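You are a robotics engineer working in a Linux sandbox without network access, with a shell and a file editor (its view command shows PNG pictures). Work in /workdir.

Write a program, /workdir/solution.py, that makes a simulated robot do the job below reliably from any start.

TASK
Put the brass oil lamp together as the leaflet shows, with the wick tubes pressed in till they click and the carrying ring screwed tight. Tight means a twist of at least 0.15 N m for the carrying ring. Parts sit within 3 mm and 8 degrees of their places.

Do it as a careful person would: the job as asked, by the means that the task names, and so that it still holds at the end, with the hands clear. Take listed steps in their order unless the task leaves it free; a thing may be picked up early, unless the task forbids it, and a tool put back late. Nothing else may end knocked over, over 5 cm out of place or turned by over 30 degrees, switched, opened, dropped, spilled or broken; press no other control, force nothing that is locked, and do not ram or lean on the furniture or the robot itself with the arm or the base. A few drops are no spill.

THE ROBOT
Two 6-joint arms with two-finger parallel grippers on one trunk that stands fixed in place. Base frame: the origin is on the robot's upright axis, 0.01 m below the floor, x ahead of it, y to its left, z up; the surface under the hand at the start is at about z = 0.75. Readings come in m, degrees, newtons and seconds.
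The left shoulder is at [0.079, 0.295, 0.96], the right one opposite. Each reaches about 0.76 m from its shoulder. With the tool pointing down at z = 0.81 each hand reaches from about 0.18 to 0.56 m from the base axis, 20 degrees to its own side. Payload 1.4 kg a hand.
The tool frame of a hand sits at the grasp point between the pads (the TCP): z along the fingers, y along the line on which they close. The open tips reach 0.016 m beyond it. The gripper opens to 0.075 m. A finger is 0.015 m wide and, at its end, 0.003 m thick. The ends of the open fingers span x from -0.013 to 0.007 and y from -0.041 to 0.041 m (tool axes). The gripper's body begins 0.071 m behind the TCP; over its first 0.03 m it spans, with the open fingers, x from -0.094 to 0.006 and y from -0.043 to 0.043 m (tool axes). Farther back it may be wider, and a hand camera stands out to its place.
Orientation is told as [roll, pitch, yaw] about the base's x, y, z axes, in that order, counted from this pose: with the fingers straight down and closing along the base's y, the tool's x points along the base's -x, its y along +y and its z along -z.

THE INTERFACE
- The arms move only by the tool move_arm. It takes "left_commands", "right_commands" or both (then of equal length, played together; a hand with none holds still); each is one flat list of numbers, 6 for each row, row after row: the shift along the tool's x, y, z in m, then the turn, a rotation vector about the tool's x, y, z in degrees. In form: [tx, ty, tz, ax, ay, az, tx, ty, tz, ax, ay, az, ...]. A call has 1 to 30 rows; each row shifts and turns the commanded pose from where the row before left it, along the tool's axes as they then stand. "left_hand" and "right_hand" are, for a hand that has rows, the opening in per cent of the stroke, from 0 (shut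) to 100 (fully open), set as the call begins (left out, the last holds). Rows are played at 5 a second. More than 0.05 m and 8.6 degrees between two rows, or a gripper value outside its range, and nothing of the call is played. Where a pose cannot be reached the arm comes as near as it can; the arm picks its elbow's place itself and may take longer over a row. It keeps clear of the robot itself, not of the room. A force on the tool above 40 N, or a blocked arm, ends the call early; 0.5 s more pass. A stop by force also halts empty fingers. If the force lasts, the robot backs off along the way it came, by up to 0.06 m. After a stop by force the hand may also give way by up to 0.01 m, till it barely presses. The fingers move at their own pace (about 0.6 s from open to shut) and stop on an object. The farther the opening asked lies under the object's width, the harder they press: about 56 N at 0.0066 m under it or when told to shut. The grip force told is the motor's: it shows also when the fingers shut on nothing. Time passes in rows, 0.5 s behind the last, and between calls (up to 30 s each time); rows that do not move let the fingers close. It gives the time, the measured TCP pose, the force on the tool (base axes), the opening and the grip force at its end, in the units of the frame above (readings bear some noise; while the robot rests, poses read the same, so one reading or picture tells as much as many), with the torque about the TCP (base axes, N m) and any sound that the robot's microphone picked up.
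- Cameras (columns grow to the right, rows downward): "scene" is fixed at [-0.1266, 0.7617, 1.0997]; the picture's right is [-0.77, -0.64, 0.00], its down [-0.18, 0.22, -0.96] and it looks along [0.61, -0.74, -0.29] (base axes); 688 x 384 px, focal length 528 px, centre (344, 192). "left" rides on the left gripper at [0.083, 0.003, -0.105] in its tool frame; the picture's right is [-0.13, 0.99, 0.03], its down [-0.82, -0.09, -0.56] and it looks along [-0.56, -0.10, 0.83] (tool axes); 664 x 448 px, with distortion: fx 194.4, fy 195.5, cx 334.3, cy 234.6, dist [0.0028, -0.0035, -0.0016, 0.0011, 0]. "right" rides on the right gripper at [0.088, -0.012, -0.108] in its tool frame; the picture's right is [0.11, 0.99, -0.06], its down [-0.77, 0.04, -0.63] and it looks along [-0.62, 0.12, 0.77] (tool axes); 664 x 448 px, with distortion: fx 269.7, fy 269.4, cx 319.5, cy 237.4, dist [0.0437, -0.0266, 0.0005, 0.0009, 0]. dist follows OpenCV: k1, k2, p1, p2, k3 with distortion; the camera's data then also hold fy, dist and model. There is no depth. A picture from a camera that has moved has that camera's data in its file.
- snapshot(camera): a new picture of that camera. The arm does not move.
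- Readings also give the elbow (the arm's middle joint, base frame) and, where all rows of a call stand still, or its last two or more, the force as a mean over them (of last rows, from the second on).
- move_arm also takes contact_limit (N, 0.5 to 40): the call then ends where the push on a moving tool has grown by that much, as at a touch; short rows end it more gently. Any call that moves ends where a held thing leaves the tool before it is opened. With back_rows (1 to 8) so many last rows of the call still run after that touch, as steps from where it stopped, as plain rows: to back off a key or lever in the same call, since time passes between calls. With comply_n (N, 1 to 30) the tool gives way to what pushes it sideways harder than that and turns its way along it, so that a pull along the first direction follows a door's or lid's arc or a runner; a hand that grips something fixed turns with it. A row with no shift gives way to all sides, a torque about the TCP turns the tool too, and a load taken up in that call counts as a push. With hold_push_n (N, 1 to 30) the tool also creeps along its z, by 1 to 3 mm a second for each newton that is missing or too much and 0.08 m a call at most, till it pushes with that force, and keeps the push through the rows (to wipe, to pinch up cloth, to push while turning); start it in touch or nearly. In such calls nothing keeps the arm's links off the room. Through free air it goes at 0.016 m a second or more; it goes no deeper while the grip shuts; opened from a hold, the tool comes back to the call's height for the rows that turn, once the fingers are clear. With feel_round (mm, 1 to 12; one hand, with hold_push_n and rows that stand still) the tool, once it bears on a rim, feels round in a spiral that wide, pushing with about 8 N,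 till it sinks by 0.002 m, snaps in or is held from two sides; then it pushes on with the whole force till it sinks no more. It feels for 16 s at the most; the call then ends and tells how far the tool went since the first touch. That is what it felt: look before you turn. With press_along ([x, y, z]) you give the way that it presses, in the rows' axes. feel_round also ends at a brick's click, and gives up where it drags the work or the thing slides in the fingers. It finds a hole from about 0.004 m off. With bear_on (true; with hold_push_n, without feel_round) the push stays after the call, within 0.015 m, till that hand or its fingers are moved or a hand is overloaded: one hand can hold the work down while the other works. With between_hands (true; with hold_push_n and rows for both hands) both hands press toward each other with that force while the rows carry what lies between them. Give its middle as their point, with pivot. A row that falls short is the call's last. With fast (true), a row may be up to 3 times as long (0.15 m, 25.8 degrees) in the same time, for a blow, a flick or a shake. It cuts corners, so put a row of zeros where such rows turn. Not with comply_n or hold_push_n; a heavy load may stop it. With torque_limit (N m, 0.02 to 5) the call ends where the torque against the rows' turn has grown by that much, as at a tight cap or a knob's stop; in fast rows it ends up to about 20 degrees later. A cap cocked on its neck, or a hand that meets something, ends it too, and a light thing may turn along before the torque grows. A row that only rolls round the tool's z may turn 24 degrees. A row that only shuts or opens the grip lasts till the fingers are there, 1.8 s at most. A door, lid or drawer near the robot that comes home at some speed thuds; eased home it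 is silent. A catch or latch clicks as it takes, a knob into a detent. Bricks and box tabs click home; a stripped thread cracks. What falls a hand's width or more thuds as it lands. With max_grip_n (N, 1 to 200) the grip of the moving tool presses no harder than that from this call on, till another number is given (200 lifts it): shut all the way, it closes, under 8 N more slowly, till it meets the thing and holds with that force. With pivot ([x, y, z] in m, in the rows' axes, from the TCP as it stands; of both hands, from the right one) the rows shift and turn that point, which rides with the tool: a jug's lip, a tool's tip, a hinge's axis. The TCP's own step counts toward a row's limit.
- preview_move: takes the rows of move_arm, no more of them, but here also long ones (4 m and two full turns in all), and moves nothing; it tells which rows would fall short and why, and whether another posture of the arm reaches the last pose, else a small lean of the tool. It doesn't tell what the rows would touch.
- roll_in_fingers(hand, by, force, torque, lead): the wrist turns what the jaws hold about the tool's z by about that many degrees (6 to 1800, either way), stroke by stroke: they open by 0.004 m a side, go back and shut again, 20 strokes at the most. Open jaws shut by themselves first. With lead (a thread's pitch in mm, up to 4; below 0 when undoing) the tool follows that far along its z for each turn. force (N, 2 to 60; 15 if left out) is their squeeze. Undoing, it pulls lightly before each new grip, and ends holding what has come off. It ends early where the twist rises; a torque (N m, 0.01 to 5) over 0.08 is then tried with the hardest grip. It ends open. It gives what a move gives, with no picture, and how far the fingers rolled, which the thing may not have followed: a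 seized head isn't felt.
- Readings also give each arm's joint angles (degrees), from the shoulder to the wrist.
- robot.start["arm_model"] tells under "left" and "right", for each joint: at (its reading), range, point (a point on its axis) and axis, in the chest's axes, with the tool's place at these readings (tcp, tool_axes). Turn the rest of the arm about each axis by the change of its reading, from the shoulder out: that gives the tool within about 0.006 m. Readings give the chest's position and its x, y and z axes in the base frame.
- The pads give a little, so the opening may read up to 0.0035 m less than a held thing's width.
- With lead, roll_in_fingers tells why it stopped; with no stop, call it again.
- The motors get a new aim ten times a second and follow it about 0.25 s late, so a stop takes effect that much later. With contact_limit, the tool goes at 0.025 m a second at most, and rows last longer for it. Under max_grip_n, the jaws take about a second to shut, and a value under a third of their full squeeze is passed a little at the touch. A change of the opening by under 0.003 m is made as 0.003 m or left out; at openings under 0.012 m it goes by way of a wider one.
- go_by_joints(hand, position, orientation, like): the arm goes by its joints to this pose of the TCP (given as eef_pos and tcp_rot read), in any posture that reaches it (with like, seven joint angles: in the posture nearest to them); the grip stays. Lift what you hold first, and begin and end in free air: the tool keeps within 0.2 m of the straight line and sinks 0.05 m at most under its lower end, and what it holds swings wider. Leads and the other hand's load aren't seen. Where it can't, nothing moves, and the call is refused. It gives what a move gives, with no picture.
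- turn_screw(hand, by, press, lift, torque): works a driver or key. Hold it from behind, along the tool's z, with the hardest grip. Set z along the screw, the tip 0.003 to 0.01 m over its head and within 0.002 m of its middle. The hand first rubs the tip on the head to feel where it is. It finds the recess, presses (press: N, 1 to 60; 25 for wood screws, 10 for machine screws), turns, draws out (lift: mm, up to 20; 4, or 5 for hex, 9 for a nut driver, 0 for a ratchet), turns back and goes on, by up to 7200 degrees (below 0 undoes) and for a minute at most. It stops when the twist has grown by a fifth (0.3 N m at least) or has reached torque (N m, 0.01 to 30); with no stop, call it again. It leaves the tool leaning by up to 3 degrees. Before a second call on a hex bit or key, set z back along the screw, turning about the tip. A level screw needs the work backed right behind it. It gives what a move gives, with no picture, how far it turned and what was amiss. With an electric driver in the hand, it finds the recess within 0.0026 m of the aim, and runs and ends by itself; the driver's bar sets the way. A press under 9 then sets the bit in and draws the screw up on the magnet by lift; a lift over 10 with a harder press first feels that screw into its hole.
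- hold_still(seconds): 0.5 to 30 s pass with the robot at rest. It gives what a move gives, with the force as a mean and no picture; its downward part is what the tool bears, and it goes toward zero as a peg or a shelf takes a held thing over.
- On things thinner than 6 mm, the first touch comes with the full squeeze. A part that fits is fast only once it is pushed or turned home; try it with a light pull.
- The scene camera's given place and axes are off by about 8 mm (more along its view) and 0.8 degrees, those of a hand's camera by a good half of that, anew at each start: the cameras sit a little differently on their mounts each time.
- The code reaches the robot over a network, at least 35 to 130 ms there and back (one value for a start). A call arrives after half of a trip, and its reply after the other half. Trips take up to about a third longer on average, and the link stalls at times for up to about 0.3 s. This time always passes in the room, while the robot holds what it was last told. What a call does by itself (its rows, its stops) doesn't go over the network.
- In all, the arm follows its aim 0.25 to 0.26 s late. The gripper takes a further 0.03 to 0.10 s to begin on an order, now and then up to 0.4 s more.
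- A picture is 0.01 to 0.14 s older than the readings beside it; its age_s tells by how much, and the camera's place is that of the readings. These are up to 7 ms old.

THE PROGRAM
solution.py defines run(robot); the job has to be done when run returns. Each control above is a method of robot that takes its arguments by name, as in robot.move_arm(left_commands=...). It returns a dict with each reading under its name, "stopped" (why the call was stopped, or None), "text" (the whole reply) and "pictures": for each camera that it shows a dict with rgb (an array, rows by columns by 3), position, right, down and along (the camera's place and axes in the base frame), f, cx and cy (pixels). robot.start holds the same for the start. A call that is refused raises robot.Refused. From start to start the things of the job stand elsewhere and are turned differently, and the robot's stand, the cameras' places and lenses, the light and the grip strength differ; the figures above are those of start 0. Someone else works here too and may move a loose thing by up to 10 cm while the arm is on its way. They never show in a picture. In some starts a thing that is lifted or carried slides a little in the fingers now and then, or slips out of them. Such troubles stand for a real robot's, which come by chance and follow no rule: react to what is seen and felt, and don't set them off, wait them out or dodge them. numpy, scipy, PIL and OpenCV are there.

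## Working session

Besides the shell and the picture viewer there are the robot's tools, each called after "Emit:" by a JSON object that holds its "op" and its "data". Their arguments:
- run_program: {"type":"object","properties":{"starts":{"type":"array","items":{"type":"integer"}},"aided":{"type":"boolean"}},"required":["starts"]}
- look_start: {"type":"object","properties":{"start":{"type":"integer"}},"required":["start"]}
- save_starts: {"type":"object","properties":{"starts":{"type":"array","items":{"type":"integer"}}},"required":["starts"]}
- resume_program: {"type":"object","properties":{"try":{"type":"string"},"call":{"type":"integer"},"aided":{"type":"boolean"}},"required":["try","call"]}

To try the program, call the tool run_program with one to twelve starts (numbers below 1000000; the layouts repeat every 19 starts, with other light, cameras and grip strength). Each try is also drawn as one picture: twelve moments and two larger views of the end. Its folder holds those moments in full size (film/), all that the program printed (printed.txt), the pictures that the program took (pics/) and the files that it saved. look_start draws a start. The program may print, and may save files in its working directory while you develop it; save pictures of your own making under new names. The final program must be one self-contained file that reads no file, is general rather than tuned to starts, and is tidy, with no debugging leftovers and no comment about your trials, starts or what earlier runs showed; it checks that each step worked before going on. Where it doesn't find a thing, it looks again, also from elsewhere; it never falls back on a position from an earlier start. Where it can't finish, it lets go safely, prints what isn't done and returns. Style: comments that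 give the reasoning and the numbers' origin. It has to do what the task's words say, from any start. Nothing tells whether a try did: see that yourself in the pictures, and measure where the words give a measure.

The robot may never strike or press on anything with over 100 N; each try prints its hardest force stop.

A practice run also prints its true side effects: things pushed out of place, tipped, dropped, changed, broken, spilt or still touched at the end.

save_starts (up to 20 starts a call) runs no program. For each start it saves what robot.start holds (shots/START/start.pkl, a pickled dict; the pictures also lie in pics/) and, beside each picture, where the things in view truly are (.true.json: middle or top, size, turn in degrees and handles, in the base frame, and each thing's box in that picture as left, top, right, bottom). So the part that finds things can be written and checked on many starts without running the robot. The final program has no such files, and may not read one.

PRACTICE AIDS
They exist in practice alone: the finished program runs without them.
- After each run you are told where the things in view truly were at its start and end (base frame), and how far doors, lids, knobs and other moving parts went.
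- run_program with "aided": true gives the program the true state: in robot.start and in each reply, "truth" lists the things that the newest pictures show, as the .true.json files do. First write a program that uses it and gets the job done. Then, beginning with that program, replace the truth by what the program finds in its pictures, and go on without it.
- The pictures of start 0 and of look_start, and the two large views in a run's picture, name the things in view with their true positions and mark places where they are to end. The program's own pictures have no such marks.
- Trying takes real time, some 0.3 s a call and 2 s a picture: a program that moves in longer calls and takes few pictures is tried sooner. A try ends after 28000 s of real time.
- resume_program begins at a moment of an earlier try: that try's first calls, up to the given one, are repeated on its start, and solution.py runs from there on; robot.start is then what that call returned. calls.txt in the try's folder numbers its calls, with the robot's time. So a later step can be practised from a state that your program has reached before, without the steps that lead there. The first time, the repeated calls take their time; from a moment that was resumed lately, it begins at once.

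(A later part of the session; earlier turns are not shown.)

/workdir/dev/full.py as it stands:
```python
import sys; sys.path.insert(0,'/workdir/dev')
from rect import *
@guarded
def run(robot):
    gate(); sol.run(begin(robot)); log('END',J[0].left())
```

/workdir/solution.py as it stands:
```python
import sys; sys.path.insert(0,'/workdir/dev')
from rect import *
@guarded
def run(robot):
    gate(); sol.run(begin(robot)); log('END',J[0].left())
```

```bash
cd /workdir && cat src/75_job.py
```

```text
# --------------------------------------------------------------------- job

STEPS = ["foot", "baluster", "dish", "ball", "font"] + ["tube"] * 4 + ["cap"] * 4 + ["lid", "arm", "ring"] + ["shield"] * 2


class Job(Mounting):
    """Goes through the leaflet's steps, checks each, and mends what goes wrong."""

    def left(self):
        return list((Counter(STEPS) - Counter(part.kind for part in self.lamp)).elements())

    def choose_spot(self):
        """The lamp is built where one hand can stand over it to turn the ring, and the other
        still reaches it well. The lane leads from the foot's place to there."""
        foot = self.part("foot")
        self.main = main = self.arms[int(self.part("ring").middle[1] < 0)]
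        spots = grid(np.arange(0.34, 0.5, 0.01), np.arange(-0.3, 0.301, 0.01), [foot.T[2, 3]])
        lanes = np.linspace(foot.T[:3, 3], spots, 12)
        room = self.room(self.parts)[self.table.cell(lanes)]
        tools = hand_pose(spots + Z * 0.25 * self.scale, azimuth(spots - main.root) + rad([[-90], [0], [90]]), rad(20))
        q = main.joints_for(tools, 3)
        costs = np.where(main.leeway(q) > 0.04, 0.5 * strain(main, q), 99 * norm(spots - main.root, axis=1)).max(0)
        costs += ((norm((spots - self.rig.other(main).root)[:, :2], axis=1) - 0.46) / 0.08) ** 2
        costs += (np.maximum(0, 0.13 - room[-1]) / 0.04) ** 2 + (np.maximum(0, 0.39 - spots[:, 0]) / 0.04) ** 2
        costs += np.maximum(0, 0.078 - room[3:]).sum(0) / 0.0002
        costs += 0.7 * sum(self.gap(part, lanes).min(0) < 0.085 for part in self.parts if part is not foot)
        self.lane = lanes[:, np.argmin(costs)]
        log('spot', self.lane[-1], costs.min(), [float(norm((self.lane[-1] - a.root)[:2]).round(3)) for a in self.arms])

    @staticmethod
    def gap(part, places):
        return cKDTree(part.surface[:, :2]).query(places[..., :2])[0]

    def make_room(self):
        """Moves the parts that lie in the dish, in the lane, or where the lamp will bar the way to them."""
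        spot = self.lane[-1]
        font = pose(spot + 0.113 * Z) @ spin(Z, azimuth(spot - self.main.root) + np.pi / 4)
        lamp = [Thing("foot", pose(spot), self.scale), Thing("font", font, self.scale)]
        for thing in sorted(self.loose(), key=lambda part: (not self.in_dish(part), part.middle[0])):
            if thing.kind != "foot" and (self.in_dish(thing) or self.gap(thing, self.lane[1:]).min() < 0.085
                                         or not self.within_reach(thing, 7, extra=lamp)):
                views = self.examine(thing)
                self.move(thing, self.handy(thing), views)

    def set_foot(self):
        self.choose_spot()
        self.make_room()
        foot = self.part("foot")
        if norm(self.lane[-1] - self.lane[0]) > 0.015:
            views = self.examine(foot)
            self.move(foot, Site(pose(self.lane[-1]) @ spin(Z, compass(24)), 0, 0), views)
        views = self.close_ups(foot.middle, 0.27, 4, foot, 70)
        fit(views, [([foot], freedom(0.004, 0.002, 0.005, 0, 0.01))], self.parts, 0.006)
        log('foot', foot.T[:3, 3], foot.T[:3, 2], foot.scale, self.scale)
        if foot in self.doubted or norm(foot.T[:3, 3] - self.lane[-1]) > 0.025:
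            raise Failed("the foot is not on its spot")
        self.lamp.append(foot)
        self.lane[:] = foot.T[:3, 3]

    def mount(self, kind):
        arm = self.fetch(kind, self.site(kind))
        thing = arm.held
        self.rig.heard -= CLICKS
        for tries_left in (2, 1, 0):
            try:
                self.insert(arm)
                break
            except Failed as trouble:
                print(f"setback: {trouble}")
                log('RETRY', trouble)
                self.back_off(arm)
                if not (arm.held and tries_left):
                    raise Failed(f"the {kind} is not put in") from trouble
                self.park(self.rig.other(arm))
                self.inspect()
        if kind != "ring":
            self.release(arm)
            self.confirm(thing, [self.look(arm) for arm in self.arms])

    def fasten(self, part):
        if part.kind == "tube":
            self.press(part)
        else:
            self.screw(part)

    def seated(self, views, part):
        """Whether views show a part in its seat: it then scores about 0.6, and an empty seat 0.1."""
        twin, others = copy.copy(part), [other for other in self.parts if other is not part]
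        outlines = fit(views, [([twin], freedom(0.001, 0.001, 0.01, 0.01))], others, 0.002)[0][0]
        log('   seated', part.kind, round(likeness(outlines), 2), round(presence(views, part, self.parts), 2), (step_between(part.T, twin.T) / MM).round(1)[[0, 1, 2, 5]])
        return likeness(outlines) + 0.25 * presence(views, part, self.parts) > 0.3

    def confirm(self, part, views):
        """A part of the lamp that does not show in its seat, not even from near by, counts as lost."""
        dump((views, self.lamp, self.parts), 'cf_%s' % part.kind)
        if not self.seated(views, part):
            views = self.close_ups(part.middle, 0.02 + viewing_distance(part.shape.radius), 3, part, 85)
            if not self.seated(views, part):
                self.lamp.remove(part)
                self.unfastened = None if self.unfastened is part else self.unfastened
                self.lose(part)
                raise Failed(f"the {part.kind} is not in its seat")
        self.unconfirmed.discard(part)

    def inspect(self):
        """Measures the lamp from all sides, and checks the parts that could be out of their seats."""
        foot = self.lamp[0]
        self.doubted = [part for part in self.doubted if part is not foot]
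        views = self.close_ups(foot.at(0, 0, 130), 0.27, 4, foot, 70)
        if foot in self.doubted:
            raise Failed("the lamp is not where it was")
        fit(views, [(self.lamp, freedom(0.004, 0.001, 0.002))], self.parts, 0.006)
        self.lane[:] = foot.T[:3, 3]
        for group in filter(None, (self.mounted("font", "tube", "cap"), self.mounted("arm", "shield"), self.mounted("ring"))):
            angles = np.linspace(-np.pi, np.pi, 91) / FOLD[group[0].kind]
            turns = turned(np.eye(4), np.outer(angles, Z), foot.middle)
            points = apply(turns, np.vstack([part.core for part in group]))
            turn = turns[np.argmax(sum(brassiness(view, points) for view in views) - 0.1 * np.abs(angles))]
            for part in group:
                part.T = turn @ part.T
            fit(views, [(group, freedom(yaw=0.05))], self.parts, 0.004)
            log('   yaw', group[0].kind, deg(azimuth(turn[:3, 0])).round(), deg(azimuth(group[0].T[:3, 0])).round(1))
        for part in list(self.lamp):
            if part.kind in ("cap", "shield") or part in self.unconfirmed or part is self.unfastened:
                self.confirm(part, views)

    def arm_askew(self):
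        """How far the shade arm is from the middle between two spouts, in degrees."""
        turn = azimuth(self.part("arm").T[:3, 0]) - azimuth(self.part("font").T[:3, 0])
        return abs(deg(wrap(turn - np.pi / 4, np.pi / 2)))

    def dropped(self, arm):
        """A part has slipped from the fingers. Over its seat, it may well have fallen into it."""
        thing, arm.held = arm.held, None
        if self.lamp and thing.kind == self.left()[0]:
            goals = self.site(thing.kind).goals
            goal = goals[np.argmin(norm(goals[:, :2, 3] - thing.T[:2, 3], axis=1))]
            if norm(goal[:2, 3] - thing.T[:2, 3]) < 0.004:
                return self.seat(thing, goal)
        self.lose(thing)

    def back_off(self, arm):
        """Takes a hand out of the work, with its part if it still has it."""
        thing, rise = arm.held, 0.025
        if thing and thing.kind != "foot":
            with contextlib.suppress(Failed):
                arm.close(arm.squeeze)
            top = self.part("foot").at(0, 0, ROD_TOP)
            threaded = norm((thing.middle - top)[:2]) < 0.02
            rise += threaded * max(0, top[2] - thing.at(0, 0, HUB_BOTTOM * (thing.kind == "arm"))[2])
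            if arm.opening < (0.009 if threaded and thing.kind in STACK else 0.0008):   # on the rod, or on nothing
                self.dropped(arm)
        with contextlib.suppress(Failed):
            if arm.held and thing.kind != "foot":
                self.lift(arm, rise)
            elif arm.held or self.space(arm).clearance(arm.q) < 0.008:
                self.release(arm)

    def withdraw(self):
        """Empties and parks both hands. A held part goes back to where it was taken."""
        for arm in sorted(self.arms, key=lambda arm: -arm.opening):
            self.back_off(arm)
            if arm.held:
                self.set_down(arm, arm.held.home)
            self.park(arm)

    def catch_up(self):
        """Looks into what the pictures have put in doubt, and for what is missing."""
        if "thud" in self.rig.heard:
            self.rig.heard.remove("thud")
            self.doubted += self.lamp[:1]
        while self.doubted:
            part = self.doubted[0]
            self.doubted = [other for other in self.doubted if other is not part]
            if part in self.lamp:
                self.inspect()
            elif part in self.parts:
                self.examine(part)
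        self.hunt()

    def advance(self):
        """Does the next thing that is to be done. Tells whether there was one."""
        if self.unfastened:
            self.fasten(self.unfastened)
            return True
        self.catch_up()
        if not self.lamp:
            self.set_foot()
        elif self.left():
            kind = self.left()[0]
            if kind in ("dish", "font"):
                self.make_room()
            if kind in ("lid", "ring"):   # the last chances to get at what is under them
                self.inspect()
            if kind == "ring" and self.arm_askew() > 4:
                self.lamp.remove(self.part("arm"))
                raise Failed("the shade arm is askew")
            self.mount(kind)
        else:
            self.inspect()
            return False
        checkpoint(self, '%02d' % len(self.lamp))
        return True

    def assemble(self):
        setbacks, troubled = Counter(), False
        while True:
            try:
                if troubled:
                    self.withdraw()
                    self.doubted += self.lamp[:1]
                    troubled = False
                    self.catch_up()
                if not self.advance():
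                    return
            except (Failed, ValueError) as trouble:   # numpy raises the latter where a search comes up empty
                print(f"setback: {trouble}")
                log('SETBACK', trouble, '' if isinstance(trouble, Failed) else __import__('traceback').format_exc())
                troubled = True
                setbacks[len(self.lamp)] += 1
                checkpoint(self, 'setback%d' % setbacks.total())
                if setbacks[len(self.lamp)] > 6:
                    raise


def run(robot):
    job = Job(Rig(robot))
    try:
        job.take_stock(job.survey())
        checkpoint(job, 'stock')
        job.assemble()
        print("the lamp is put together")
    except Failed as trouble:
        steps = [f"fastening the {job.unfastened.kind}"] if job.unfastened else []
        print(f"given up, since {trouble}; not done: {', '.join(steps + job.left())}")
    with contextlib.suppress(Failed):
        job.withdraw()
```

```bash
cd /workdir
cp dev/full.py solution.py && cp -r src tmp/src_039 && python dev/build.py && wc tmp/built.py
```

```text
unused constant TCP
long 1691 129
long 2157 130
long 2181 129
long 2303 132
/workdir/tmp/built.py 2650 lines
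  2650  17643 140865 tmp/built.py
```

Emit:
{"op": "run_program", "data": {"starts": [1,2,7,9,10,11,12,13,15,17]}}

```text
start 1: the program ran to its end; ended at 2031 s after 1189 calls; force stops 0; side effects: none; picture: runs/039_start1/film.png
truly, at the start (base frame, m): lamp foot middle [0.4, 0.023, 0.843], turned 54.0 degrees; brass baluster middle [0.337, 0.144, 0.763], turned -51.0 degrees; drip dish middle [0.56, 0.258, 0.75], turned -101.0 degrees; ribbed ball middle [0.569, 0.109, 0.751], turned -104.0 degrees; four-spout oil font middle [0.315, -0.161, 0.759], turned -21.0 degrees; font lid middle [0.597, 0.036, 0.751], turned -23.0 degrees; snuffer cap middle [0.35, 0.397, 0.754], turned -176.0 degrees; snuffer cap middle [0.297, 0.05, 0.754], turned 127.0 degrees; snuffer cap middle [0.529, 0.313, 0.754], turned 77.0 degrees; snuffer cap middle [0.338, 0.23, 0.754], turned -54.0 degrees; shade arm middle [0.659, -0.142, 0.761], turned 47.0 degrees; brass shield middle [0.367, -0.3, 0.783], turned -167.0 degrees; brass shield middle [0.426, -0.294, 0.783], turned 103.0 degrees; wick tube middle [0.331, 0.347, 0.748], turned -117.0 degrees; wick tube middle [0.332, 0.293, 0.748], turned 97.0 degrees; wick tube middle [0.665, 0.087, 0.748], turned -109.0 degrees
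truly, at the end (base frame, m): lamp foot middle [0.336, -0.142, 0.842], turned 69.0 degrees; brass baluster middle [0.336, -0.142, 0.79], turned -18.0 degrees; drip dish middle [0.336, -0.142, 0.823], turned 169.0 degrees; ribbed ball middle [0.336, -0.142, 0.843], turned -147.0 degrees; four-spout oil font middle [0.336, -0.142, 0.873], turned -64.0 degrees; font lid middle [0.336, -0.142, 0.903], turned -71.0 degrees; snuffer cap middle [0.277, -0.122, 0.91], turned 74.0 degrees; snuffer cap middle [0.393, -0.162, 0.91], turned 95.0 degrees; snuffer cap middle [0.356, -0.084, 0.91], turned 44.0 degrees; snuffer cap middle [0.316, -0.2, 0.91], turned -86.0 degrees; shade arm middle [0.335, -0.142, 0.91], turned 114.0 degrees; brass shield middle [0.296, -0.056, 0.927], turned 113.0 degrees; brass shield middle [0.375, -0.228, 0.927], turned 114.0 degrees; wick tube middle [0.316, -0.2, 0.893], turned 135.0 degrees; wick tube middle [0.278, -0.122, 0.893], turned 95.0 degrees; wick tube middle [0.394, -0.162, 0.893], turned 111.0 degrees
setback: the foot is not where it was
the lamp is put together

start 2: the program ran to its end; ended at 2634 s after 1631 calls; force stops 0; side effects: none; picture: runs/039_start2/film.png
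truly, at the start (base frame, m): lamp foot middle [0.612, 0.007, 0.829], turned -92.0 degrees; brass baluster middle [0.664, 0.429, 0.753], turned -7.0 degrees; drip dish middle [0.698, 0.244, 0.74], turned -26.0 degrees; ribbed ball middle [0.394, 0.339, 0.741], turned 165.0 degrees; four-spout oil font middle [0.483, -0.184, 0.749], turned 36.0 degrees; font lid middle [0.553, 0.103, 0.741], turned 72.0 degrees; snuffer cap middle [0.473, 0.085, 0.744], turned -15.0 degrees; snuffer cap middle [0.488, 0.043, 0.744], turned -164.0 degrees; snuffer cap middle [0.544, 0.194, 0.744], turned 123.0 degrees; snuffer cap middle [0.65, 0.346, 0.744], turned -86.0 degrees; shade arm middle [0.713, 0.031, 0.751], turned -84.0 degrees; brass shield middle [0.559, -0.351, 0.772], turned 175.0 degrees; brass shield middle [0.616, -0.356, 0.772], turned -100.0 degrees; wick tube middle [0.594, 0.216, 0.739], turned -99.0 degrees; wick tube middle [0.586, 0.272, 0.739], turned 179.0 degrees; wick tube middle [0.478, 0.16, 0.739], turned -99.0 degrees
truly, at the end (base frame, m): lamp foot middle [0.435, -0.182, 0.829], turned -89.0 degrees; brass baluster middle [0.436, -0.182, 0.779], turned -27.0 degrees; drip dish middle [0.435, -0.181, 0.81], turned -86.0 degrees; ribbed ball middle [0.436, -0.182, 0.83], turned 167.0 degrees; four-spout oil font middle [0.435, -0.181, 0.858], turned 17.0 degrees; font lid middle [0.435, -0.181, 0.886], turned 40.0 degrees; snuffer cap middle [0.462, -0.129, 0.893], turned -47.0 degrees; snuffer cap middle [0.487, -0.208, 0.893], turned 176.0 degrees; snuffer cap middle [0.384, -0.154, 0.893], turned 82.0 degrees; snuffer cap middle [0.408, -0.232, 0.893], turned 173.0 degrees; shade arm middle [0.435, -0.181, 0.893], turned -72.0 degrees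; brass shield middle [0.408, -0.096, 0.909], turned 108.0 degrees; brass shield middle [0.462, -0.267, 0.909], turned -72.0 degrees; wick tube middle [0.462, -0.13, 0.877], turned 117.0 degrees; wick tube middle [0.384, -0.154, 0.877], turned 34.0 degrees; wick tube middle [0.409, -0.233, 0.877], turned -94.0 degrees
setback: the tube is not in its seat
setback: the arm has jammed
setback: the shade arm is askew
setback: the right arm was stopped: out of reach
setback: the right arm was stopped: out of reach
setback: the right arm was stopped: out of reach
setback: the arm is not put in
the lamp is put together

start 7: the program ran to its end; ended at 2602 s after 1600 calls; force stops 0; side effects: none; picture: runs/039_start7/film.png
truly, at the start (base frame, m): lamp foot middle [0.467, -0.085, 0.834], turned -116.0 degrees; brass baluster middle [0.3, -0.153, 0.755], turned 73.0 degrees; drip dish middle [0.628, 0.118, 0.742], turned -68.0 degrees; ribbed ball middle [0.422, 0.028, 0.743], turned -1.0 degrees; four-spout oil font middle [0.468, -0.262, 0.751], turned -109.0 degrees; font lid middle [0.362, -0.102, 0.743], turned 72.0 degrees; snuffer cap middle [0.52, 0.243, 0.746], turned 114.0 degrees; snuffer cap middle [0.321, 0.18, 0.746], turned -29.0 degrees; snuffer cap middle [0.368, 0.216, 0.746], turned 13.0 degrees; snuffer cap middle [0.289, -0.012, 0.746], turned 24.0 degrees; shade arm middle [0.451, -0.492, 0.753], turned -19.0 degrees; brass shield middle [0.336, -0.388, 0.775], turned -109.0 degrees; brass shield middle [0.393, -0.402, 0.775], turned -8.0 degrees; wick tube middle [0.572, 0.276, 0.741], turned 13.0 degrees; wick tube middle [0.332, 0.104, 0.741], turned 100.0 degrees; wick tube middle [0.369, 0.276, 0.741], turned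 113.0 degrees
truly, at the end (base frame, m): lamp foot middle [0.383, -0.071, 0.834], turned -116.0 degrees; brass baluster middle [0.383, -0.071, 0.782], turned 108.0 degrees; drip dish middle [0.383, -0.07, 0.814], turned -115.0 degrees; ribbed ball middle [0.383, -0.07, 0.834], turned -22.0 degrees; four-spout oil font middle [0.382, -0.07, 0.864], turned -60.0 degrees; font lid middle [0.383, -0.07, 0.893], turned 67.0 degrees; snuffer cap middle [0.398, -0.011, 0.9], turned 82.0 degrees; snuffer cap middle [0.44, -0.086, 0.9], turned -56.0 degrees; snuffer cap middle [0.368, -0.128, 0.9], turned 22.0 degrees; snuffer cap middle [0.324, -0.055, 0.9], turned 58.0 degrees; shade arm middle [0.383, -0.07, 0.9], turned 119.0 degrees; brass shield middle [0.337, 0.011, 0.916], turned -61.0 degrees; brass shield middle [0.428, -0.152, 0.916], turned 119.0 degrees; wick tube middle [0.324, -0.055, 0.883], turned 65.0 degrees; wick tube middle [0.398, -0.012, 0.883], turned 96.0 degrees; wick tube middle [0.441, -0.086, 0.883], turned 99.0 degrees
setback: the right arm was stopped: stopped in row 6 (right hand): the held thing left the tool; the commanded pose is now the measured one
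setback: the font is not put in
setback: the tube does not click
setback: a straight move is out of the right arm's reach
setback: the tube cannot be put in as it is held
setback: the tube cannot be put in as it is held
setback: the tube is not put in
setback: the tube is no longer where it was
setback: the tube does not go in
the lamp is put together

start 9: the program ran to its end; ended at 2451 s after 1490 calls; force stops 0; side effects: none; picture: runs/039_start9/film.png
truly, at the start (base frame, m): lamp foot middle [0.535, -0.071, 0.848], turned 77.0 degrees; brass baluster middle [0.672, 0.187, 0.771], turned -128.0 degrees; drip dish middle [0.346, -0.041, 0.759], turned -147.0 degrees; ribbed ball middle [0.531, 0.056, 0.76], turned 103.0 degrees; four-spout oil font middle [0.356, -0.218, 0.768], turned -52.0 degrees; font lid middle [0.704, -0.19, 0.76], turned 152.0 degrees; snuffer cap middle [0.399, 0.04, 0.763], turned 82.0 degrees; snuffer cap middle [0.567, 0.283, 0.763], turned -47.0 degrees; snuffer cap middle [0.353, 0.31, 0.763], turned 77.0 degrees; snuffer cap middle [0.453, 0.102, 0.763], turned -21.0 degrees; shade arm middle [0.509, -0.347, 0.77], turned 107.0 degrees; brass shield middle [0.344, -0.393, 0.79], turned 179.0 degrees; brass shield middle [0.4, -0.397, 0.79], turned -11.0 degrees; wick tube middle [0.594, 0.207, 0.758], turned 51.0 degrees; wick tube middle [0.526, 0.296, 0.758], turned -72.0 degrees; wick tube middle [0.348, 0.194, 0.758], turned -95.0 degrees
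truly, at the end (base frame, m): lamp foot middle [0.383, -0.056, 0.848], turned 66.0 degrees; brass baluster middle [0.383, -0.056, 0.798], turned -159.0 degrees; drip dish middle [0.383, -0.056, 0.829], turned 160.0 degrees; ribbed ball middle [0.383, -0.056, 0.848], turned 86.0 degrees; four-spout oil font middle [0.383, -0.056, 0.877], turned -53.0 degrees; font lid middle [0.383, -0.056, 0.905], turned 180.0 degrees; snuffer cap middle [0.375, -0.113, 0.911], turned 138.0 degrees; snuffer cap middle [0.324, -0.048, 0.911], turned 15.0 degrees; snuffer cap middle [0.39, 0.002, 0.911], turned 117.0 degrees; snuffer cap middle [0.44, -0.064, 0.911], turned -18.0 degrees; shade arm middle [0.383, -0.056, 0.912], turned 126.0 degrees; brass shield middle [0.33, 0.017, 0.928], turned -55.0 degrees; brass shield middle [0.435, -0.13, 0.928], turned -55.0 degrees; wick tube middle [0.325, -0.048, 0.896], turned 91.0 degrees; wick tube middle [0.39, 0.002, 0.896], turned 88.0 degrees; wick tube middle [0.44, -0.064, 0.896], turned 105.0 degrees
setback: the left arm was stopped: stopped in row 6 (left hand): the held thing left the tool; the commanded pose is now the measured one
setback: the cap has slipped from the fingers
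setback: the cap is not put in
setback: the cap is not in its seat
the lamp is put together

start 10: the program ran to its end; ended at 2160 s after 1314 calls; force stops 0; side effects: none; picture: runs/039_start10/film.png
truly, at the start (base frame, m): lamp foot middle [0.433, -0.212, 0.831], turned -57.0 degrees; brass baluster middle [0.588, -0.216, 0.753], turned 69.0 degrees; drip dish middle [0.58, -0.033, 0.74], turned -108.0 degrees; ribbed ball middle [0.43, 0.239, 0.741], turned 132.0 degrees; four-spout oil font middle [0.322, -0.351, 0.749], turned 174.0 degrees; font lid middle [0.447, -0.406, 0.741], turned -133.0 degrees; snuffer cap middle [0.583, -0.014, 0.749], turned 43.0 degrees; snuffer cap middle [0.341, 0.026, 0.744], turned 46.0 degrees; snuffer cap middle [0.314, -0.136, 0.744], turned 123.0 degrees; snuffer cap middle [0.615, -0.274, 0.744], turned -162.0 degrees; shade arm middle [0.572, -0.458, 0.751], turned -82.0 degrees; brass shield middle [0.314, -0.471, 0.772], turned 154.0 degrees; brass shield middle [0.366, -0.496, 0.772], turned 154.0 degrees; wick tube middle [0.559, 0.201, 0.739], turned 164.0 degrees; wick tube middle [0.529, 0.1, 0.739], turned 63.0 degrees; wick tube middle [0.647, -0.076, 0.739], turned 60.0 degrees
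truly, at the end (base frame, m): lamp foot middle [0.4, -0.101, 0.831], turned -66.0 degrees; brass baluster middle [0.399, -0.101, 0.78], turned 51.0 degrees; drip dish middle [0.399, -0.101, 0.812], turned -156.0 degrees; ribbed ball middle [0.4, -0.101, 0.832], turned 85.0 degrees; four-spout oil font middle [0.4, -0.101, 0.861], turned -53.0 degrees; font lid middle [0.4, -0.101, 0.89], turned -80.0 degrees; snuffer cap middle [0.459, -0.11, 0.897], turned 2.0 degrees; snuffer cap middle [0.391, -0.161, 0.897], turned 29.0 degrees; snuffer cap middle [0.341, -0.093, 0.897], turned 31.0 degrees; snuffer cap middle [0.408, -0.042, 0.897], turned -121.0 degrees; shade arm middle [0.399, -0.101, 0.897], turned -52.0 degrees; brass shield middle [0.343, -0.028, 0.913], turned -52.0 degrees; brass shield middle [0.456, -0.175, 0.913], turned -52.0 degrees; wick tube middle [0.408, -0.042, 0.881], turned -129.0 degrees; wick tube middle [0.459, -0.109, 0.881], turned -176.0 degrees; wick tube middle [0.34, -0.093, 0.881], turned -46.0 degrees
setback: the tube is no longer where it was
setback: the left arm was stopped: stopped in row 5 (left hand): the held thing left the tool; the commanded pose is now the measured one
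the lamp is put together

start 11: the program ran to its end; ended at 1970 s after 1214 calls; force stops 0; side effects: none; picture: runs/039_start11/film.png
truly, at the start (base frame, m): lamp foot middle [0.514, 0.037, 0.845], turned -84.0 degrees; brass baluster middle [0.44, 0.369, 0.765], turned 149.0 degrees; drip dish middle [0.536, 0.262, 0.752], turned -74.0 degrees; ribbed ball middle [0.398, 0.146, 0.753], turned -172.0 degrees; four-spout oil font middle [0.424, -0.208, 0.761], turned 5.0 degrees; font lid middle [0.579, -0.177, 0.753], turned 39.0 degrees; snuffer cap middle [0.396, 0.105, 0.756], turned -59.0 degrees; snuffer cap middle [0.288, 0.375, 0.756], turned -113.0 degrees; shade arm middle [0.762, -0.224, 0.763], turned 56.0 degrees; brass shield middle [0.456, -0.311, 0.785], turned 4.0 degrees; brass shield middle [0.515, -0.312, 0.785], turned 179.0 degrees; wick tube middle [0.321, 0.108, 0.751], turned -21.0 degrees; wick tube middle [0.507, 0.458, 0.751], turned -107.0 degrees; wick tube middle [0.227, 0.371, 0.751], turned -26.0 degrees; wick tube middle [0.442, 0.202, 0.751], turned 61.0 degrees; carrying ring middle [0.398, -0.297, 0.791], turned -79.0 degrees
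truly, at the end (base frame, m): lamp foot middle [0.371, -0.072, 0.845], turned -86.0 degrees; brass baluster middle [0.371, -0.072, 0.793], turned 153.0 degrees; drip dish middle [0.37, -0.072, 0.825], turned -157.0 degrees; ribbed ball middle [0.371, -0.072, 0.846], turned -160.0 degrees; four-spout oil font middle [0.371, -0.072, 0.876], turned 33.0 degrees; font lid middle [0.371, -0.072, 0.905], turned 67.0 degrees; snuffer cap middle [0.431, -0.084, 0.912], turned -80.0 degrees; snuffer cap middle [0.31, -0.059, 0.912], turned -77.0 degrees; snuffer cap middle [0.359, -0.131, 0.912], turned -80.0 degrees; snuffer cap middle [0.384, -0.011, 0.912], turned -99.0 degrees; shade arm middle [0.371, -0.072, 0.913], turned 121.0 degrees; brass shield middle [0.419, -0.154, 0.929], turned -61.0 degrees; brass shield middle [0.322, 0.009, 0.929], turned -59.0 degrees; wick tube middle [0.431, -0.084, 0.896], turned 122.0 degrees; wick tube middle [0.311, -0.059, 0.896], turned 89.0 degrees; wick tube middle [0.384, -0.012, 0.896], turned 82.0 degrees
setback: the tube does not click
setback: the tube does not click
setback: the arm does not go in
the lamp is put together

start 12: the program ran to its end; ended at 14327 s after 9345 calls; force stops 0; side effects: none; picture: runs/039_start12/film.png
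truly, at the start (base frame, m): lamp foot middle [0.529, 0.039, 0.849], turned -84.0 degrees; brass baluster middle [0.67, -0.036, 0.769], turned -103.0 degrees; drip dish middle [0.563, 0.255, 0.756], turned -121.0 degrees; ribbed ball middle [0.368, 0.12, 0.757], turned 11.0 degrees; four-spout oil font middle [0.417, -0.166, 0.765], turned -7.0 degrees; font lid middle [0.58, -0.152, 0.757], turned -179.0 degrees; snuffer cap middle [0.312, 0.388, 0.76], turned 51.0 degrees; snuffer cap middle [0.487, 0.453, 0.76], turned 119.0 degrees; snuffer cap middle [0.3, 0.326, 0.76], turned 8.0 degrees; snuffer cap middle [0.361, -0.038, 0.76], turned 119.0 degrees; shade arm middle [0.726, -0.092, 0.768], turned 178.0 degrees; brass shield middle [0.443, -0.292, 0.789], turned -90.0 degrees; brass shield middle [0.502, -0.29, 0.789], turned -178.0 degrees; wick tube middle [0.506, 0.374, 0.755], turned 127.0 degrees; wick tube middle [0.599, 0.371, 0.755], turned -23.0 degrees; wick tube middle [0.35, 0.068, 0.755], turned 71.0 degrees
truly, at the end (base frame, m): lamp foot middle [0.402, -0.169, 0.849], turned -103.0 degrees; brass baluster middle [0.402, -0.168, 0.797], turned 157.0 degrees; drip dish middle [0.402, -0.169, 0.829], turned -127.0 degrees; ribbed ball middle [0.402, -0.168, 0.85], turned -64.0 degrees; four-spout oil font middle [0.402, -0.169, 0.879], turned -7.0 degrees; font lid middle [0.58, -0.152, 0.757], turned -179.0 degrees; snuffer cap middle [0.312, 0.388, 0.76], turned 51.0 degrees; snuffer cap middle [0.487, 0.453, 0.76], turned 119.0 degrees; snuffer cap middle [0.3, 0.326, 0.76], turned 8.0 degrees; snuffer cap middle [0.361, -0.038, 0.76], turned 119.0 degrees; shade arm middle [0.726, -0.092, 0.768], turned 178.0 degrees; brass shield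 middle [0.443, -0.292, 0.789], turned -90.0 degrees; brass shield middle [0.502, -0.29, 0.789], turned -178.0 degrees; wick tube middle [0.45, -0.131, 0.899], turned 122.0 degrees; wick tube middle [0.441, -0.217, 0.901], turned 86.0 degrees; wick tube middle [0.355, -0.207, 0.899], turned -171.0 degrees
setback: the tube is no longer where it was
setback: the baluster is no longer where it was
setback: the tube is not in its seat
setback: the tube does not go in
setback: the tube does not go in
setback: the tube does not go in
setback: the tube does not go in
setback: the tube is not put in
setback: the tube does not go in
setback: the tube does not go in
setback: the tube is not in its seat
setback: the tube does not go in
setback: no place to watch from
setback: no place to watch from
setback: the tube is not put in
setback: no place to watch from
setback: no place to watch from
setback: no place to watch from
setback: the tube is not put in
setback: the lamp is not where it was
setback: no place to watch from
setback: the lamp is not where it was
setback: the tube is not put in
setback: the tube is no longer where it was
setback: the tube does not go in
setback: the tube does not go in
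setback: the tube does not go in
setback: the tube is not put in
setback: the lamp is not where it was
setback: the lamp is not where it was
setback: the lamp is not where it was
setback: the tube is not put in
setback: a straight move is out of the left arm's reach
setback: no tube is to be found
setback: no tube is to be found
setback: no tube is to be found
setback: no tube is to be found
setback: no tube is to be found
setback: no tube is to be found
setback: no tube is to be found
given up, since no tube is to be found; not done: tube, cap, cap, cap, cap, lid, arm, ring, shield, shield

start 13: the program ran to its end; ended at 1906 s after 1163 calls; force stops 0; side effects: none; picture: runs/039_start13/film.png
truly, at the start (base frame, m): lamp foot middle [0.534, -0.019, 0.835], turned -121.0 degrees; brass baluster middle [0.651, -0.224, 0.755], turned 70.0 degrees; drip dish middle [0.62, 0.136, 0.742], turned 109.0 degrees; ribbed ball middle [0.436, -0.452, 0.743], turned -96.0 degrees; four-spout oil font middle [0.349, -0.062, 0.751], turned -99.0 degrees; font lid middle [0.415, 0.031, 0.743], turned 152.0 degrees; snuffer cap middle [0.42, 0.272, 0.746], turned 66.0 degrees; snuffer cap middle [0.363, 0.06, 0.746], turned -84.0 degrees; snuffer cap middle [0.345, 0.208, 0.746], turned -173.0 degrees; snuffer cap middle [0.636, -0.085, 0.746], turned -46.0 degrees; shade arm middle [0.431, -0.209, 0.754], turned 5.0 degrees; brass shield middle [0.417, -0.333, 0.775], turned 180.0 degrees; brass shield middle [0.477, -0.333, 0.775], turned 7.0 degrees; wick tube middle [0.47, 0.095, 0.741], turned -19.0 degrees; wick tube middle [0.332, 0.138, 0.741], turned -43.0 degrees; wick tube middle [0.589, 0.276, 0.741], turned 50.0 degrees
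truly, at the end (base frame, m): lamp foot middle [0.412, -0.102, 0.835], turned -116.0 degrees; brass baluster middle [0.413, -0.101, 0.783], turned 53.0 degrees; drip dish middle [0.412, -0.101, 0.815], turned 65.0 degrees; ribbed ball middle [0.412, -0.102, 0.836], turned -113.0 degrees; four-spout oil font middle [0.413, -0.102, 0.866], turned -139.0 degrees; font lid middle [0.413, -0.102, 0.895], turned 153.0 degrees; snuffer cap middle [0.417, -0.04, 0.902], turned 32.0 degrees; snuffer cap middle [0.473, -0.107, 0.902], turned -88.0 degrees; snuffer cap middle [0.407, -0.162, 0.902], turned 137.0 degrees; snuffer cap middle [0.351, -0.097, 0.902], turned -45.0 degrees; shade arm middle [0.412, -0.102, 0.902], turned 129.0 degrees; brass shield middle [0.352, -0.029, 0.919], turned 128.0 degrees; brass shield middle [0.472, -0.175, 0.919], turned -51.0 degrees; wick tube middle [0.408, -0.163, 0.886], turned 160.0 degrees; wick tube middle [0.474, -0.107, 0.886], turned 115.0 degrees; wick tube middle [0.417, -0.041, 0.886], turned -175.0 degrees
the lamp is put together

start 15: the program ran to its end; ended at 2097 s after 1300 calls; force stops 0; side effects: none; picture: runs/039_start15/film.png
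truly, at the start (base frame, m): lamp foot middle [0.482, -0.103, 0.846], turned -34.0 degrees; brass baluster middle [0.345, -0.096, 0.769], turned 105.0 degrees; drip dish middle [0.574, 0.06, 0.757], turned -88.0 degrees; ribbed ball middle [0.764, -0.156, 0.758], turned -77.0 degrees; four-spout oil font middle [0.609, -0.174, 0.765], turned 80.0 degrees; font lid middle [0.301, -0.184, 0.758], turned -142.0 degrees; snuffer cap middle [0.643, 0.145, 0.76], turned 55.0 degrees; snuffer cap middle [0.471, 0.357, 0.76], turned 170.0 degrees; snuffer cap middle [0.585, 0.259, 0.76], turned -150.0 degrees; snuffer cap middle [0.341, 0.15, 0.76], turned 168.0 degrees; shade arm middle [0.333, -0.274, 0.768], turned 162.0 degrees; brass shield middle [0.357, -0.424, 0.788], turned 150.0 degrees; brass shield middle [0.406, -0.452, 0.788], turned 62.0 degrees; wick tube middle [0.484, 0.085, 0.755], turned -12.0 degrees; wick tube middle [0.53, 0.227, 0.755], turned 53.0 degrees; wick tube middle [0.521, 0.166, 0.755], turned -13.0 degrees
truly, at the end (base frame, m): lamp foot middle [0.383, -0.102, 0.846], turned -28.0 degrees; brass baluster middle [0.383, -0.102, 0.796], turned 109.0 degrees; drip dish middle [0.383, -0.102, 0.827], turned -115.0 degrees; ribbed ball middle [0.384, -0.102, 0.847], turned -113.0 degrees; four-spout oil font middle [0.384, -0.102, 0.876], turned 121.0 degrees; font lid middle [0.383, -0.101, 0.904], turned -129.0 degrees; snuffer cap middle [0.37, -0.159, 0.911], turned 11.0 degrees; snuffer cap middle [0.326, -0.088, 0.911], turned 99.0 degrees; snuffer cap middle [0.398, -0.044, 0.911], turned -179.0 degrees; snuffer cap middle [0.441, -0.115, 0.911], turned 147.0 degrees; shade arm middle [0.384, -0.102, 0.911], turned -60.0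 degrees; brass shield middle [0.337, -0.023, 0.927], turned 121.0 degrees; brass shield middle [0.43, -0.18, 0.927], turned 120.0 degrees; wick tube middle [0.37, -0.159, 0.895], turned 168.0 degrees; wick tube middle [0.398, -0.044, 0.895], turned -178.0 degrees; wick tube middle [0.326, -0.088, 0.895], turned 81.0 degrees
setback: the right arm was stopped: stopped in row 6 (right hand): the held thing left the tool; the commanded pose is now the measured one
setback: the ball is not put in
setback: the tube does not click
the lamp is put together

start 17: the program ran to its end; ended at 2133 s after 1256 calls; force stops 0; side effects: none; picture: runs/039_start17/film.png
truly, at the start (base frame, m): lamp foot middle [0.574, -0.169, 0.844], turned -176.0 degrees; brass baluster middle [0.626, 0.206, 0.767], turned 123.0 degrees; drip dish middle [0.669, 0.086, 0.755], turned -27.0 degrees; ribbed ball middle [0.717, -0.114, 0.756], turned 124.0 degrees; four-spout oil font middle [0.412, -0.077, 0.764], turned -122.0 degrees; font lid middle [0.724, -0.313, 0.756], turned 175.0 degrees; snuffer cap middle [0.376, 0.186, 0.759], turned -149.0 degrees; snuffer cap middle [0.568, 0.36, 0.759], turned -154.0 degrees; snuffer cap middle [0.519, 0.225, 0.774], turned -105.0 degrees; snuffer cap middle [0.43, 0.177, 0.759], turned 174.0 degrees; shade arm middle [0.429, -0.314, 0.766], turned 147.0 degrees; brass shield middle [0.45, -0.452, 0.787], turned 180.0 degrees; brass shield middle [0.506, -0.445, 0.787], turned -173.0 degrees; wick tube middle [0.374, 0.02, 0.754], turned 134.0 degrees; wick tube middle [0.482, 0.364, 0.754], turned -59.0 degrees; wick tube middle [0.455, 0.244, 0.754], turned -13.0 degrees
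truly, at the end (base frame, m): lamp foot middle [0.423, -0.087, 0.844], turned -175.0 degrees; brass baluster middle [0.423, -0.087, 0.794], turned 115.0 degrees; drip dish middle [0.424, -0.087, 0.825], turned -69.0 degrees; ribbed ball middle [0.424, -0.088, 0.845], turned 129.0 degrees; four-spout oil font middle [0.423, -0.088, 0.873], turned -149.0 degrees; font lid middle [0.424, -0.087, 0.902], turned -157.0 degrees; snuffer cap middle [0.48, -0.102, 0.909], turned -174.0 degrees; snuffer cap middle [0.438, -0.03, 0.909], turned 160.0 degrees; snuffer cap middle [0.366, -0.073, 0.909], turned -165.0 degrees; snuffer cap middle [0.408, -0.145, 0.909], turned 144.0 degrees; shade arm middle [0.423, -0.088, 0.909], turned 120.0 degrees; brass shield middle [0.377, -0.009, 0.925], turned -60.0 degrees; brass shield middle [0.469, -0.166, 0.925], turned -61.0 degrees; wick tube middle [0.48, -0.102, 0.893], turned 102.0 degrees; wick tube middle [0.438, -0.031, 0.893], turned 130.0 degrees; wick tube middle [0.366, -0.073, 0.893], turned 171.0 degrees
setback: the foot is not on its spot
the lamp is put together
```

```bash
cd /workdir
cat rs lg; ls runs/039_start12 | grep -v '^d_' | grep -v show_ | head -60; wc runs/039_start12/*.txt
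```

```text
#!/bin/bash
# summary of the last run (or run $1)
n=${1:-$(basename $(ls -d /workdir/runs/*/ | tail -1) | cut -c1-3)}
for x in /workdir/runs/${n}_*; do echo "== $x $(grep -c missed $x/log.txt) misses"; grep -E "SETBACK|RETRY|CRASH|END|trace|doubted|hunt|thud|crack|leant|slid|yaw arm" $x/log.txt | cut -c1-${2:-200} | head -${3:-24}; done
#!/bin/bash
d=$(ls -d /workdir/runs/*/ | tail -1); n=$(basename $d | grep -vE "guesses|densest" | cut -c1-3)
for x in /workdir/runs/${n}_*; do echo "== $x"; tail -n ${1:-60} $x/log.txt | grep -vE "guesses|densest" | cut -c1-${2:-260}; done
calls.txt
ck_01.pkl
ck_02.pkl
ck_03.pkl
ck_04.pkl
ck_05.pkl
ck_06.pkl
ck_07.pkl
ck_08.pkl
ck_cal.pkl
ck_setback1.pkl
ck_setback10.pkl
ck_setback11.pkl
ck_setback12.pkl
ck_setback13.pkl
ck_setback14.pkl
ck_setback15.pkl
ck_setback16.pkl
ck_setback17.pkl
ck_setback18.pkl
ck_setback2.pkl
ck_setback3.pkl
ck_setback4.pkl
ck_setback5.pkl
ck_setback6.pkl
ck_setback7.pkl
ck_setback8.pkl
ck_setback9.pkl
ck_stock.pkl
film
film.png
log.txt
pics
printed.txt
replies.pkl
solution.py
  9342  37368 226538 runs/039_start12/calls.txt
  1758  18038 100573 runs/039_start12/log.txt
    41    312   1501 runs/039_start12/printed.txt
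 11141  55718 328612 total
```

```bash
cd /workdir && cat src/72_mounting.py
```

```text
# ---------------------------------------------------------------- mounting

STACK = {"foot": 27.2, "baluster": 45, "dish": 19.5, "ball": 21.5, "font": 37.1, "lid": 21.5, "arm": 17.8}
# How deep (mm) a tube's plug goes into its spout, a cap over the wick, and a shield's tang into the arm.
PLUG, COLLAR_TOP, WICK, TANG, HUB_BOTTOM = 9.5, 19.4, 12.8, 13, 24.3
# The ring's thread: its pitch and the length that takes hold (m). The twist to end with (N m, beyond
# that of free turning) is the task's 0.15 and four times the noise of the reading.
PITCH, THREAD, TIGHT = 0.00125, 0.0095, 0.25
CLICKS = {"snap", "click"}


class Mounting(Handling):
    """Brings held parts to their seats on the lamp, and makes them fast."""

    def __init__(self, rig):
        super().__init__(rig)
        self.main = None           # the arm that will turn the ring
        self.unconfirmed = set()   # parts that have not yet been seen in their seats
        self.unfastened = None     # a tube or the ring that is in its seat but not yet fast

    def seat(self, thing, goal):
        thing.T = goal @ pose(Z * THREAD * self.scale * (thing.kind == "ring"))
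        self.lamp.append(thing)
        self.unconfirmed.add(thing)
        self.unfastened = thing if thing.kind in ("tube", "ring") else None

    def mounted(self, *kinds):
        return [part for part in self.lamp if part.kind in kinds]

    def site(self, kind):
        """Where the next part of this kind goes on the lamp as it now stands."""
        mm = MM * self.scale
        if kind == "tube":
            seats, rise = self.part("font").T @ spin(Z, compass(4)) @ pose((SPOUT * mm, 0, (SPOUT_TOP - PLUG) * mm)), PLUG
        elif kind == "cap":
            seats, rise = np.array([tube.T for tube in self.mounted("tube")]) @ pose(Z * COLLAR_TOP * mm), WICK
        elif kind == "shield":
            seats = self.part("arm").T @ spin(Z, compass(2)) @ pose((ARM_END * mm, 0, (ARM_END_TOP - TANG) * mm))
            seats, rise = seats @ spin(Z, np.pi / 2), TANG
        else:
            return self.on_rod(kind)
        seats = np.array([T for T in seats if all(norm((T - part.T)[:3, 3]) > 0.02 for part in self.mounted(kind))])
        goals = (seats[:, None] @ spin(Z, compass(FOLD.get(kind, 24)))).reshape(-1, 4, 4)
        # Far seats come first, while nothing stands in the near ones.
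        return Site(goals, (goals[:, 0, 3].max() - goals[:, 0, 3]) / 0.04, rise * mm)

    def on_rod(self, kind):
        mm, foot = MM * self.scale, self.part("foot")
        seat, mouth = sum(STACK.get(part.kind, 0) for part in self.lamp), HUB_BOTTOM * (kind == "arm")
        across = azimuth(foot.T[:3, 3] - self.main.root) + np.pi / 2
        turns, costs = compass(24), 0
        if kind == "font":
            turns = across + np.pi / 4 + compass(4)
        elif kind == "arm":
            turns = azimuth(self.part("font").T[:3, 0]) + np.pi / 4
            turns = across + wrap(turns - across, np.pi / 2) + compass(2)
        elif kind == "ring":   # so that the first stroke, made before letting go, is a long one
            turns = across - rad(35) + compass(2)
        goals = foot.T @ pose(Z * (seat - mouth) * mm) @ spin(Z, turns - azimuth(foot.T[:3, 0]))
        return Site(goals, costs, (ROD_TOP - seat) * mm, mouth * mm, (ROD_TOP - seat + mouth) * mm,
                    self.main if kind == "ring" else None)

    def watch(self, arm, point):
        """Brings the other hand's camera to where it will see a point once this hand has come down to it."""
        hiders = [(part.body, part.T) for part in self.lamp if part.body.depth(apply(inv(part.T), point)) < -3 * MM]
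        for drop in (0, 0.016):
            tool = shifted(arm.tool, -drop * Z)
            hiders += hand_solids(tool, arm.opening) + [(CAMERA, tool)]
        hiders.append((arm.held.body, shifted(arm.held.T, -0.008 * Z)))
        if not self.face(self.rig.other(arm), point, 0.19, [self.look(arm)], hiders, 100):
            raise Failed("no place to watch from")

    def lamp_freedom(self, focus):
        """The lamp may seem shifted a little, and what is on the rod may have turned about it."""
        play = freedom(0.0015, 0.001)
        play[:6, 5] = 0.02 * np.r_[np.cross(Z, focus - self.lamp[0].T[:3, 3]), Z]
        return play

    def measure(self, arm, start, focus):
        """Fits the held part and the lamp in both hands' pictures."""
        thing = arm.held
        views = [self.look(a) for a in (arm, self.rig.other(arm))]
        before = thing.T, self.lamp[0].T   #dev
        dump((views, arm, self.lamp, self.parts, focus, start), 'm_%s' % thing.kind)
        turn = start / max(0.025, thing.shape.radius)
        # It can slide and turn between the pads, and a round hub can roll.
        play = np.zeros((7, 7))
        play[:6, :6] = np.kron(np.eye(2), arm.tool[:3, :3]) * (start, 0.5 * MM, start, 0.015, turn, 0.015)
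        play[3:6, 6] = thing.T[:3, 2] * turn * (thing.kind in ("font", "arm"))
        found = fit(views, [([thing], play), (self.lamp, self.lamp_freedom(focus))], self.parts, max(0.002, 1.5 * start), focus)
        if likeness(found[0][0]) < 0.27:
            self.seek_in_hand(arm, views)
        thing.in_hand = inv(arm.tool) @ thing.T
        log('measure', (step_between(before[0], thing.T) / MM).round(1), 'lamp', (step_between(before[1], self.lamp[0].T) / MM).round(1)[[0, 1, 2, 5]],
            np.round([likeness([o]) for o in found[0][0]], 2), np.round([distinctness(f[0]) for f in found], 2))
        show([o.view for o in found[0][0]], [thing] + self.lamp, centre=focus, half=.033)
        if self.lamp[0] in self.doubted or distinctness(found[1][0]) < 0.2:
            raise Failed("the lamp is not where it was")

    def seek_in_hand(self, arm, views):
        """Finds a held part that has slid or turned farther between the pads than a fit can follow."""
        thing, steps = arm.held, grid(np.linspace(-0.012, 0.012, 9), [0], np.linspace(-0.012, 0.012, 9), np.linspace(-0.6, 0.6, 13))
        poses = arm.tool @ pose(steps[:, :3] + 0.01 * Z) @ spin(Y, steps[:, 3]) @ pose(-0.01 * Z) @ thing.in_hand
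        merit = sum(brassiness(view, apply(poses @ inv(thing.T), thing.core))
                    - 0.5 * brassiness(view, apply(poses, picked(thing.shape.layer(6 * MM), 80))) for view in views)
        guesses = [Thing(thing.kind, T, thing.scale) for T in poses[np.argsort(merit)[-6:]]]
        others = [part for part in self.parts if part is not thing]
        old = likeness(fit(views, [([copy.copy(thing)], freedom(1e-4))], others)[0][0])
        for new, guess in rated(guesses, views, others, 0.1)[:1]:
            log('  sought in hand', round(old, 2), round(new, 2), (step_between(thing.T, guess.T) / MM).round())
            if new > old + 0.08:
                thing.T = guess.T

    def insert(self, arm):
        """Brings the held part into its seat, or as far down the rod as the hand can go with it."""
        thing, site = arm.held, self.site(arm.held.kind)
        rise, mouth = site.rise, site.mouth
        costs = placing(self.space(arm, [thing], alone=True), site, arm.opening, thing.in_hand)
        if np.isinf(costs.min()):
            raise Failed(f"the {thing.kind} cannot be put in as it is held")

        def at(height):
            return self.site(thing.kind).goals[np.argmin(costs)] @ pose(Z * height)

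        self.park(self.rig.other(arm))
        above = at(rise + 0.02) @ inv(thing.in_hand)
        self.reach(arm, above)
        arm.weigh(above)
        log('mass', thing.mass)
        entry = apply(at(rise), Z * mouth)
        self.watch(arm, entry)
        self.measure(arm, 0.002, entry + 0.01 * Z)
        for _ in range(7):
            arm.glide(at(rise + 0.004) @ inv(thing.in_hand), 0.005)
            self.measure(arm, 0.001, entry)
            # The last bit is left to the shoulder alone, so that no other joint slips.
            point = apply(thing.in_hand, Z * mouth)
            way = arm.jacobian(arm.q, point)[:3, 1]
            arm.trim(point, apply(at(rise), Z * mouth) + 0.003 * way / way[2], 0.4 * MM, tries=6)
            log('trimmed', (step_between(at(rise), thing.T) / MM).round(1))
            arm.follow(arm.q + np.outer(np.linspace(0, 0.012, 6)[1:] / -way[2], np.eye(6)[1]))
            log('entered', (step_between(at(rise), thing.T) / MM).round(1), arm.force)
            self.measure(arm, 0.001, entry)
            if thing.T[2, 3] < at(rise)[2, 3] - 0.0022:
                break
            log('missed', (step_between(at(rise), thing.T) / MM).round(1), arm.force)
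        else:
            raise Failed(f"the {thing.kind} does not go in")
        drop = THREAD - 0.002 if thing.kind == "ring" else max(0, site.rod - headroom(thing.in_hand))
        for height in np.linspace(rise - 0.009, drop, 2 + int(rise / 0.04))[1:]:
            arm.glide(at(height) @ inv(thing.in_hand), 0.008)
            log('lowered', round(height, 4), (step_between(at(height), thing.T) / MM).round(1), arm.force, arm.opening)
            if thing.T[2, 3] > at(height)[2, 3] + 0.015:
                raise Failed(f"the {thing.kind} has jammed")
        arm.held = None
        self.seat(thing, at(0))

    def press(self, tube):
        """Presses a tube home from above, the fingertips on its collar to both sides of the stem."""
        tips = np.array([0.0015, 0, 0.0165])
        toward, lean = grid(compass(24), rad(np.arange(0, 31, 5))).T
        tools = hand_pose(tube.at(0, 0, COLLAR_TOP), toward, lean) @ pose(-tips)
        costs = []
        for arm in self.arms:
            # The soft wrist should bear as little of the push as can be.
            levers = arm.jacobian(np.nan_to_num(arm.inverse(tools)), tips)[:, 2, 3:]
            costs.append(comfort(self.space(arm, [tube], alone=True), tools, (norm(levers, axis=1) / 0.03) ** 2,
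                                 0.02, shifted(tools, 0.03 * Z), tools @ pose(-0.03 * Z), 40))
        k, n = np.unravel_index(np.argmin(costs), np.shape(costs))
        arm, tool = self.arms[k], tools[n]
        log('press', arm.name, np.min(costs), deg(lean[n]), deg(arm.joints_for(tool)).round())
        self.park(self.rig.other(arm))
        self.reach(arm, shifted(tool, 0.03 * Z), 0.02)
        self.arrive(arm, shifted(tool, 0.003 * Z), tips[2])
        arm.close(10, 0.0075)
        log('  opening', arm.opening)
        arm.glide(shifted(tool, -0.002 * Z), 0.003)
        log('  bearing', (step_between(tool, arm.tool) / MM).round(1), arm.force)
        for force in (12, 20, 28, 34):
            arm.push(tips, -force * Z)
            log('  pushed', force, (step_between(tool, arm.tool) / MM).round(1), arm.force, arm.opening)
            if self.rig.heard & CLICKS:
                self.unfastened = None
                return self.release(arm, 0.03)
        raise Failed("the tube does not click")

    def screw(self, ring):
        """Turns the ring down by half turns, with a new grip for each. The seat is soft (0.006 N m
        a degree), so once the twist rises, small steps bring it to just what is wanted."""
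        arm, hold, seat = self.main, HOLDS["ring"][0], self.lamp[0].at(0, 0, sum(STACK.values()))
        line = azimuth(seat - arm.root)

        def hand(turn, height):
            place = seat + (height + hold.spot[2] * MM * self.scale) * Z
            return hand_pose(place, line + turn, rad(hold.lean)) @ pose(MM * (X * hold.aside - Z * hold.depth))

        def swivel(tool, angle, **options):
            turns = np.linspace(0, angle, int(abs(angle) / rad(8)) + 2)[1:]
            return arm.follow(arm.joints_for(turned(tool, np.outer(turns, Z), seat)), 2, **options)

        self.park(self.rig.other(arm))
        height, idle, twists, step = ring.T[2, 3] - seat[2], [], [], np.pi
        if arm.opening > 0.012:
            tool = hand(wrap(azimuth(ring.T[:3, 0]) - line, np.pi), height)
            self.reach(arm, tool @ pose(-0.04 * Z), opening_for(hold))
            self.arrive(arm, tool, 0)
            arm.close(hold.squeeze)
        for _ in range(150):
            turn = wrap(azimuth(-arm.tool[:3, 0]) - line)
            ring.T = pose(seat + height * Z) @ spin(Z, line + turn)
            if len(twists) > 1 and min(twists[-2:]) > TIGHT:
                self.unfastened = None
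                return self.release(arm)
            if turn < -rad(86):
                height = max(0, height - PITCH / 2)
                arm.follow([arm.q], 1, opening=0.05)
                swivel(hand(turn, height), rad(178))
                arm.close(hold.squeeze)
                log('  regrip', arm.opening, (step_between(hand(turn + np.pi, height), arm.tool) / MM).round(1))
                if abs(arm.opening / MM - hold.width) > 3:
                    raise Failed("the fingers missed the ring")
                continue
            # Aiming 2 mm too low presses it on lightly, so that the thread takes.
            tool = hand(turn, height - 0.002) if idle else shifted(arm.tool, -0.002 * Z)
            if swivel(tool, -min(step, turn + np.pi / 2), torque_limit=0.2 if step == np.pi else 3 * TIGHT):
                step = rad(6)
            elif step == np.pi:
                idle.append(arm.twist)
            else:
                twists.append(arm.twist - np.median(idle or [0]))
            log('  stroke', round(deg(turn)), round(height / MM, 1), arm.twist, arm.force)
        raise Failed("the ring does not get tight")
```

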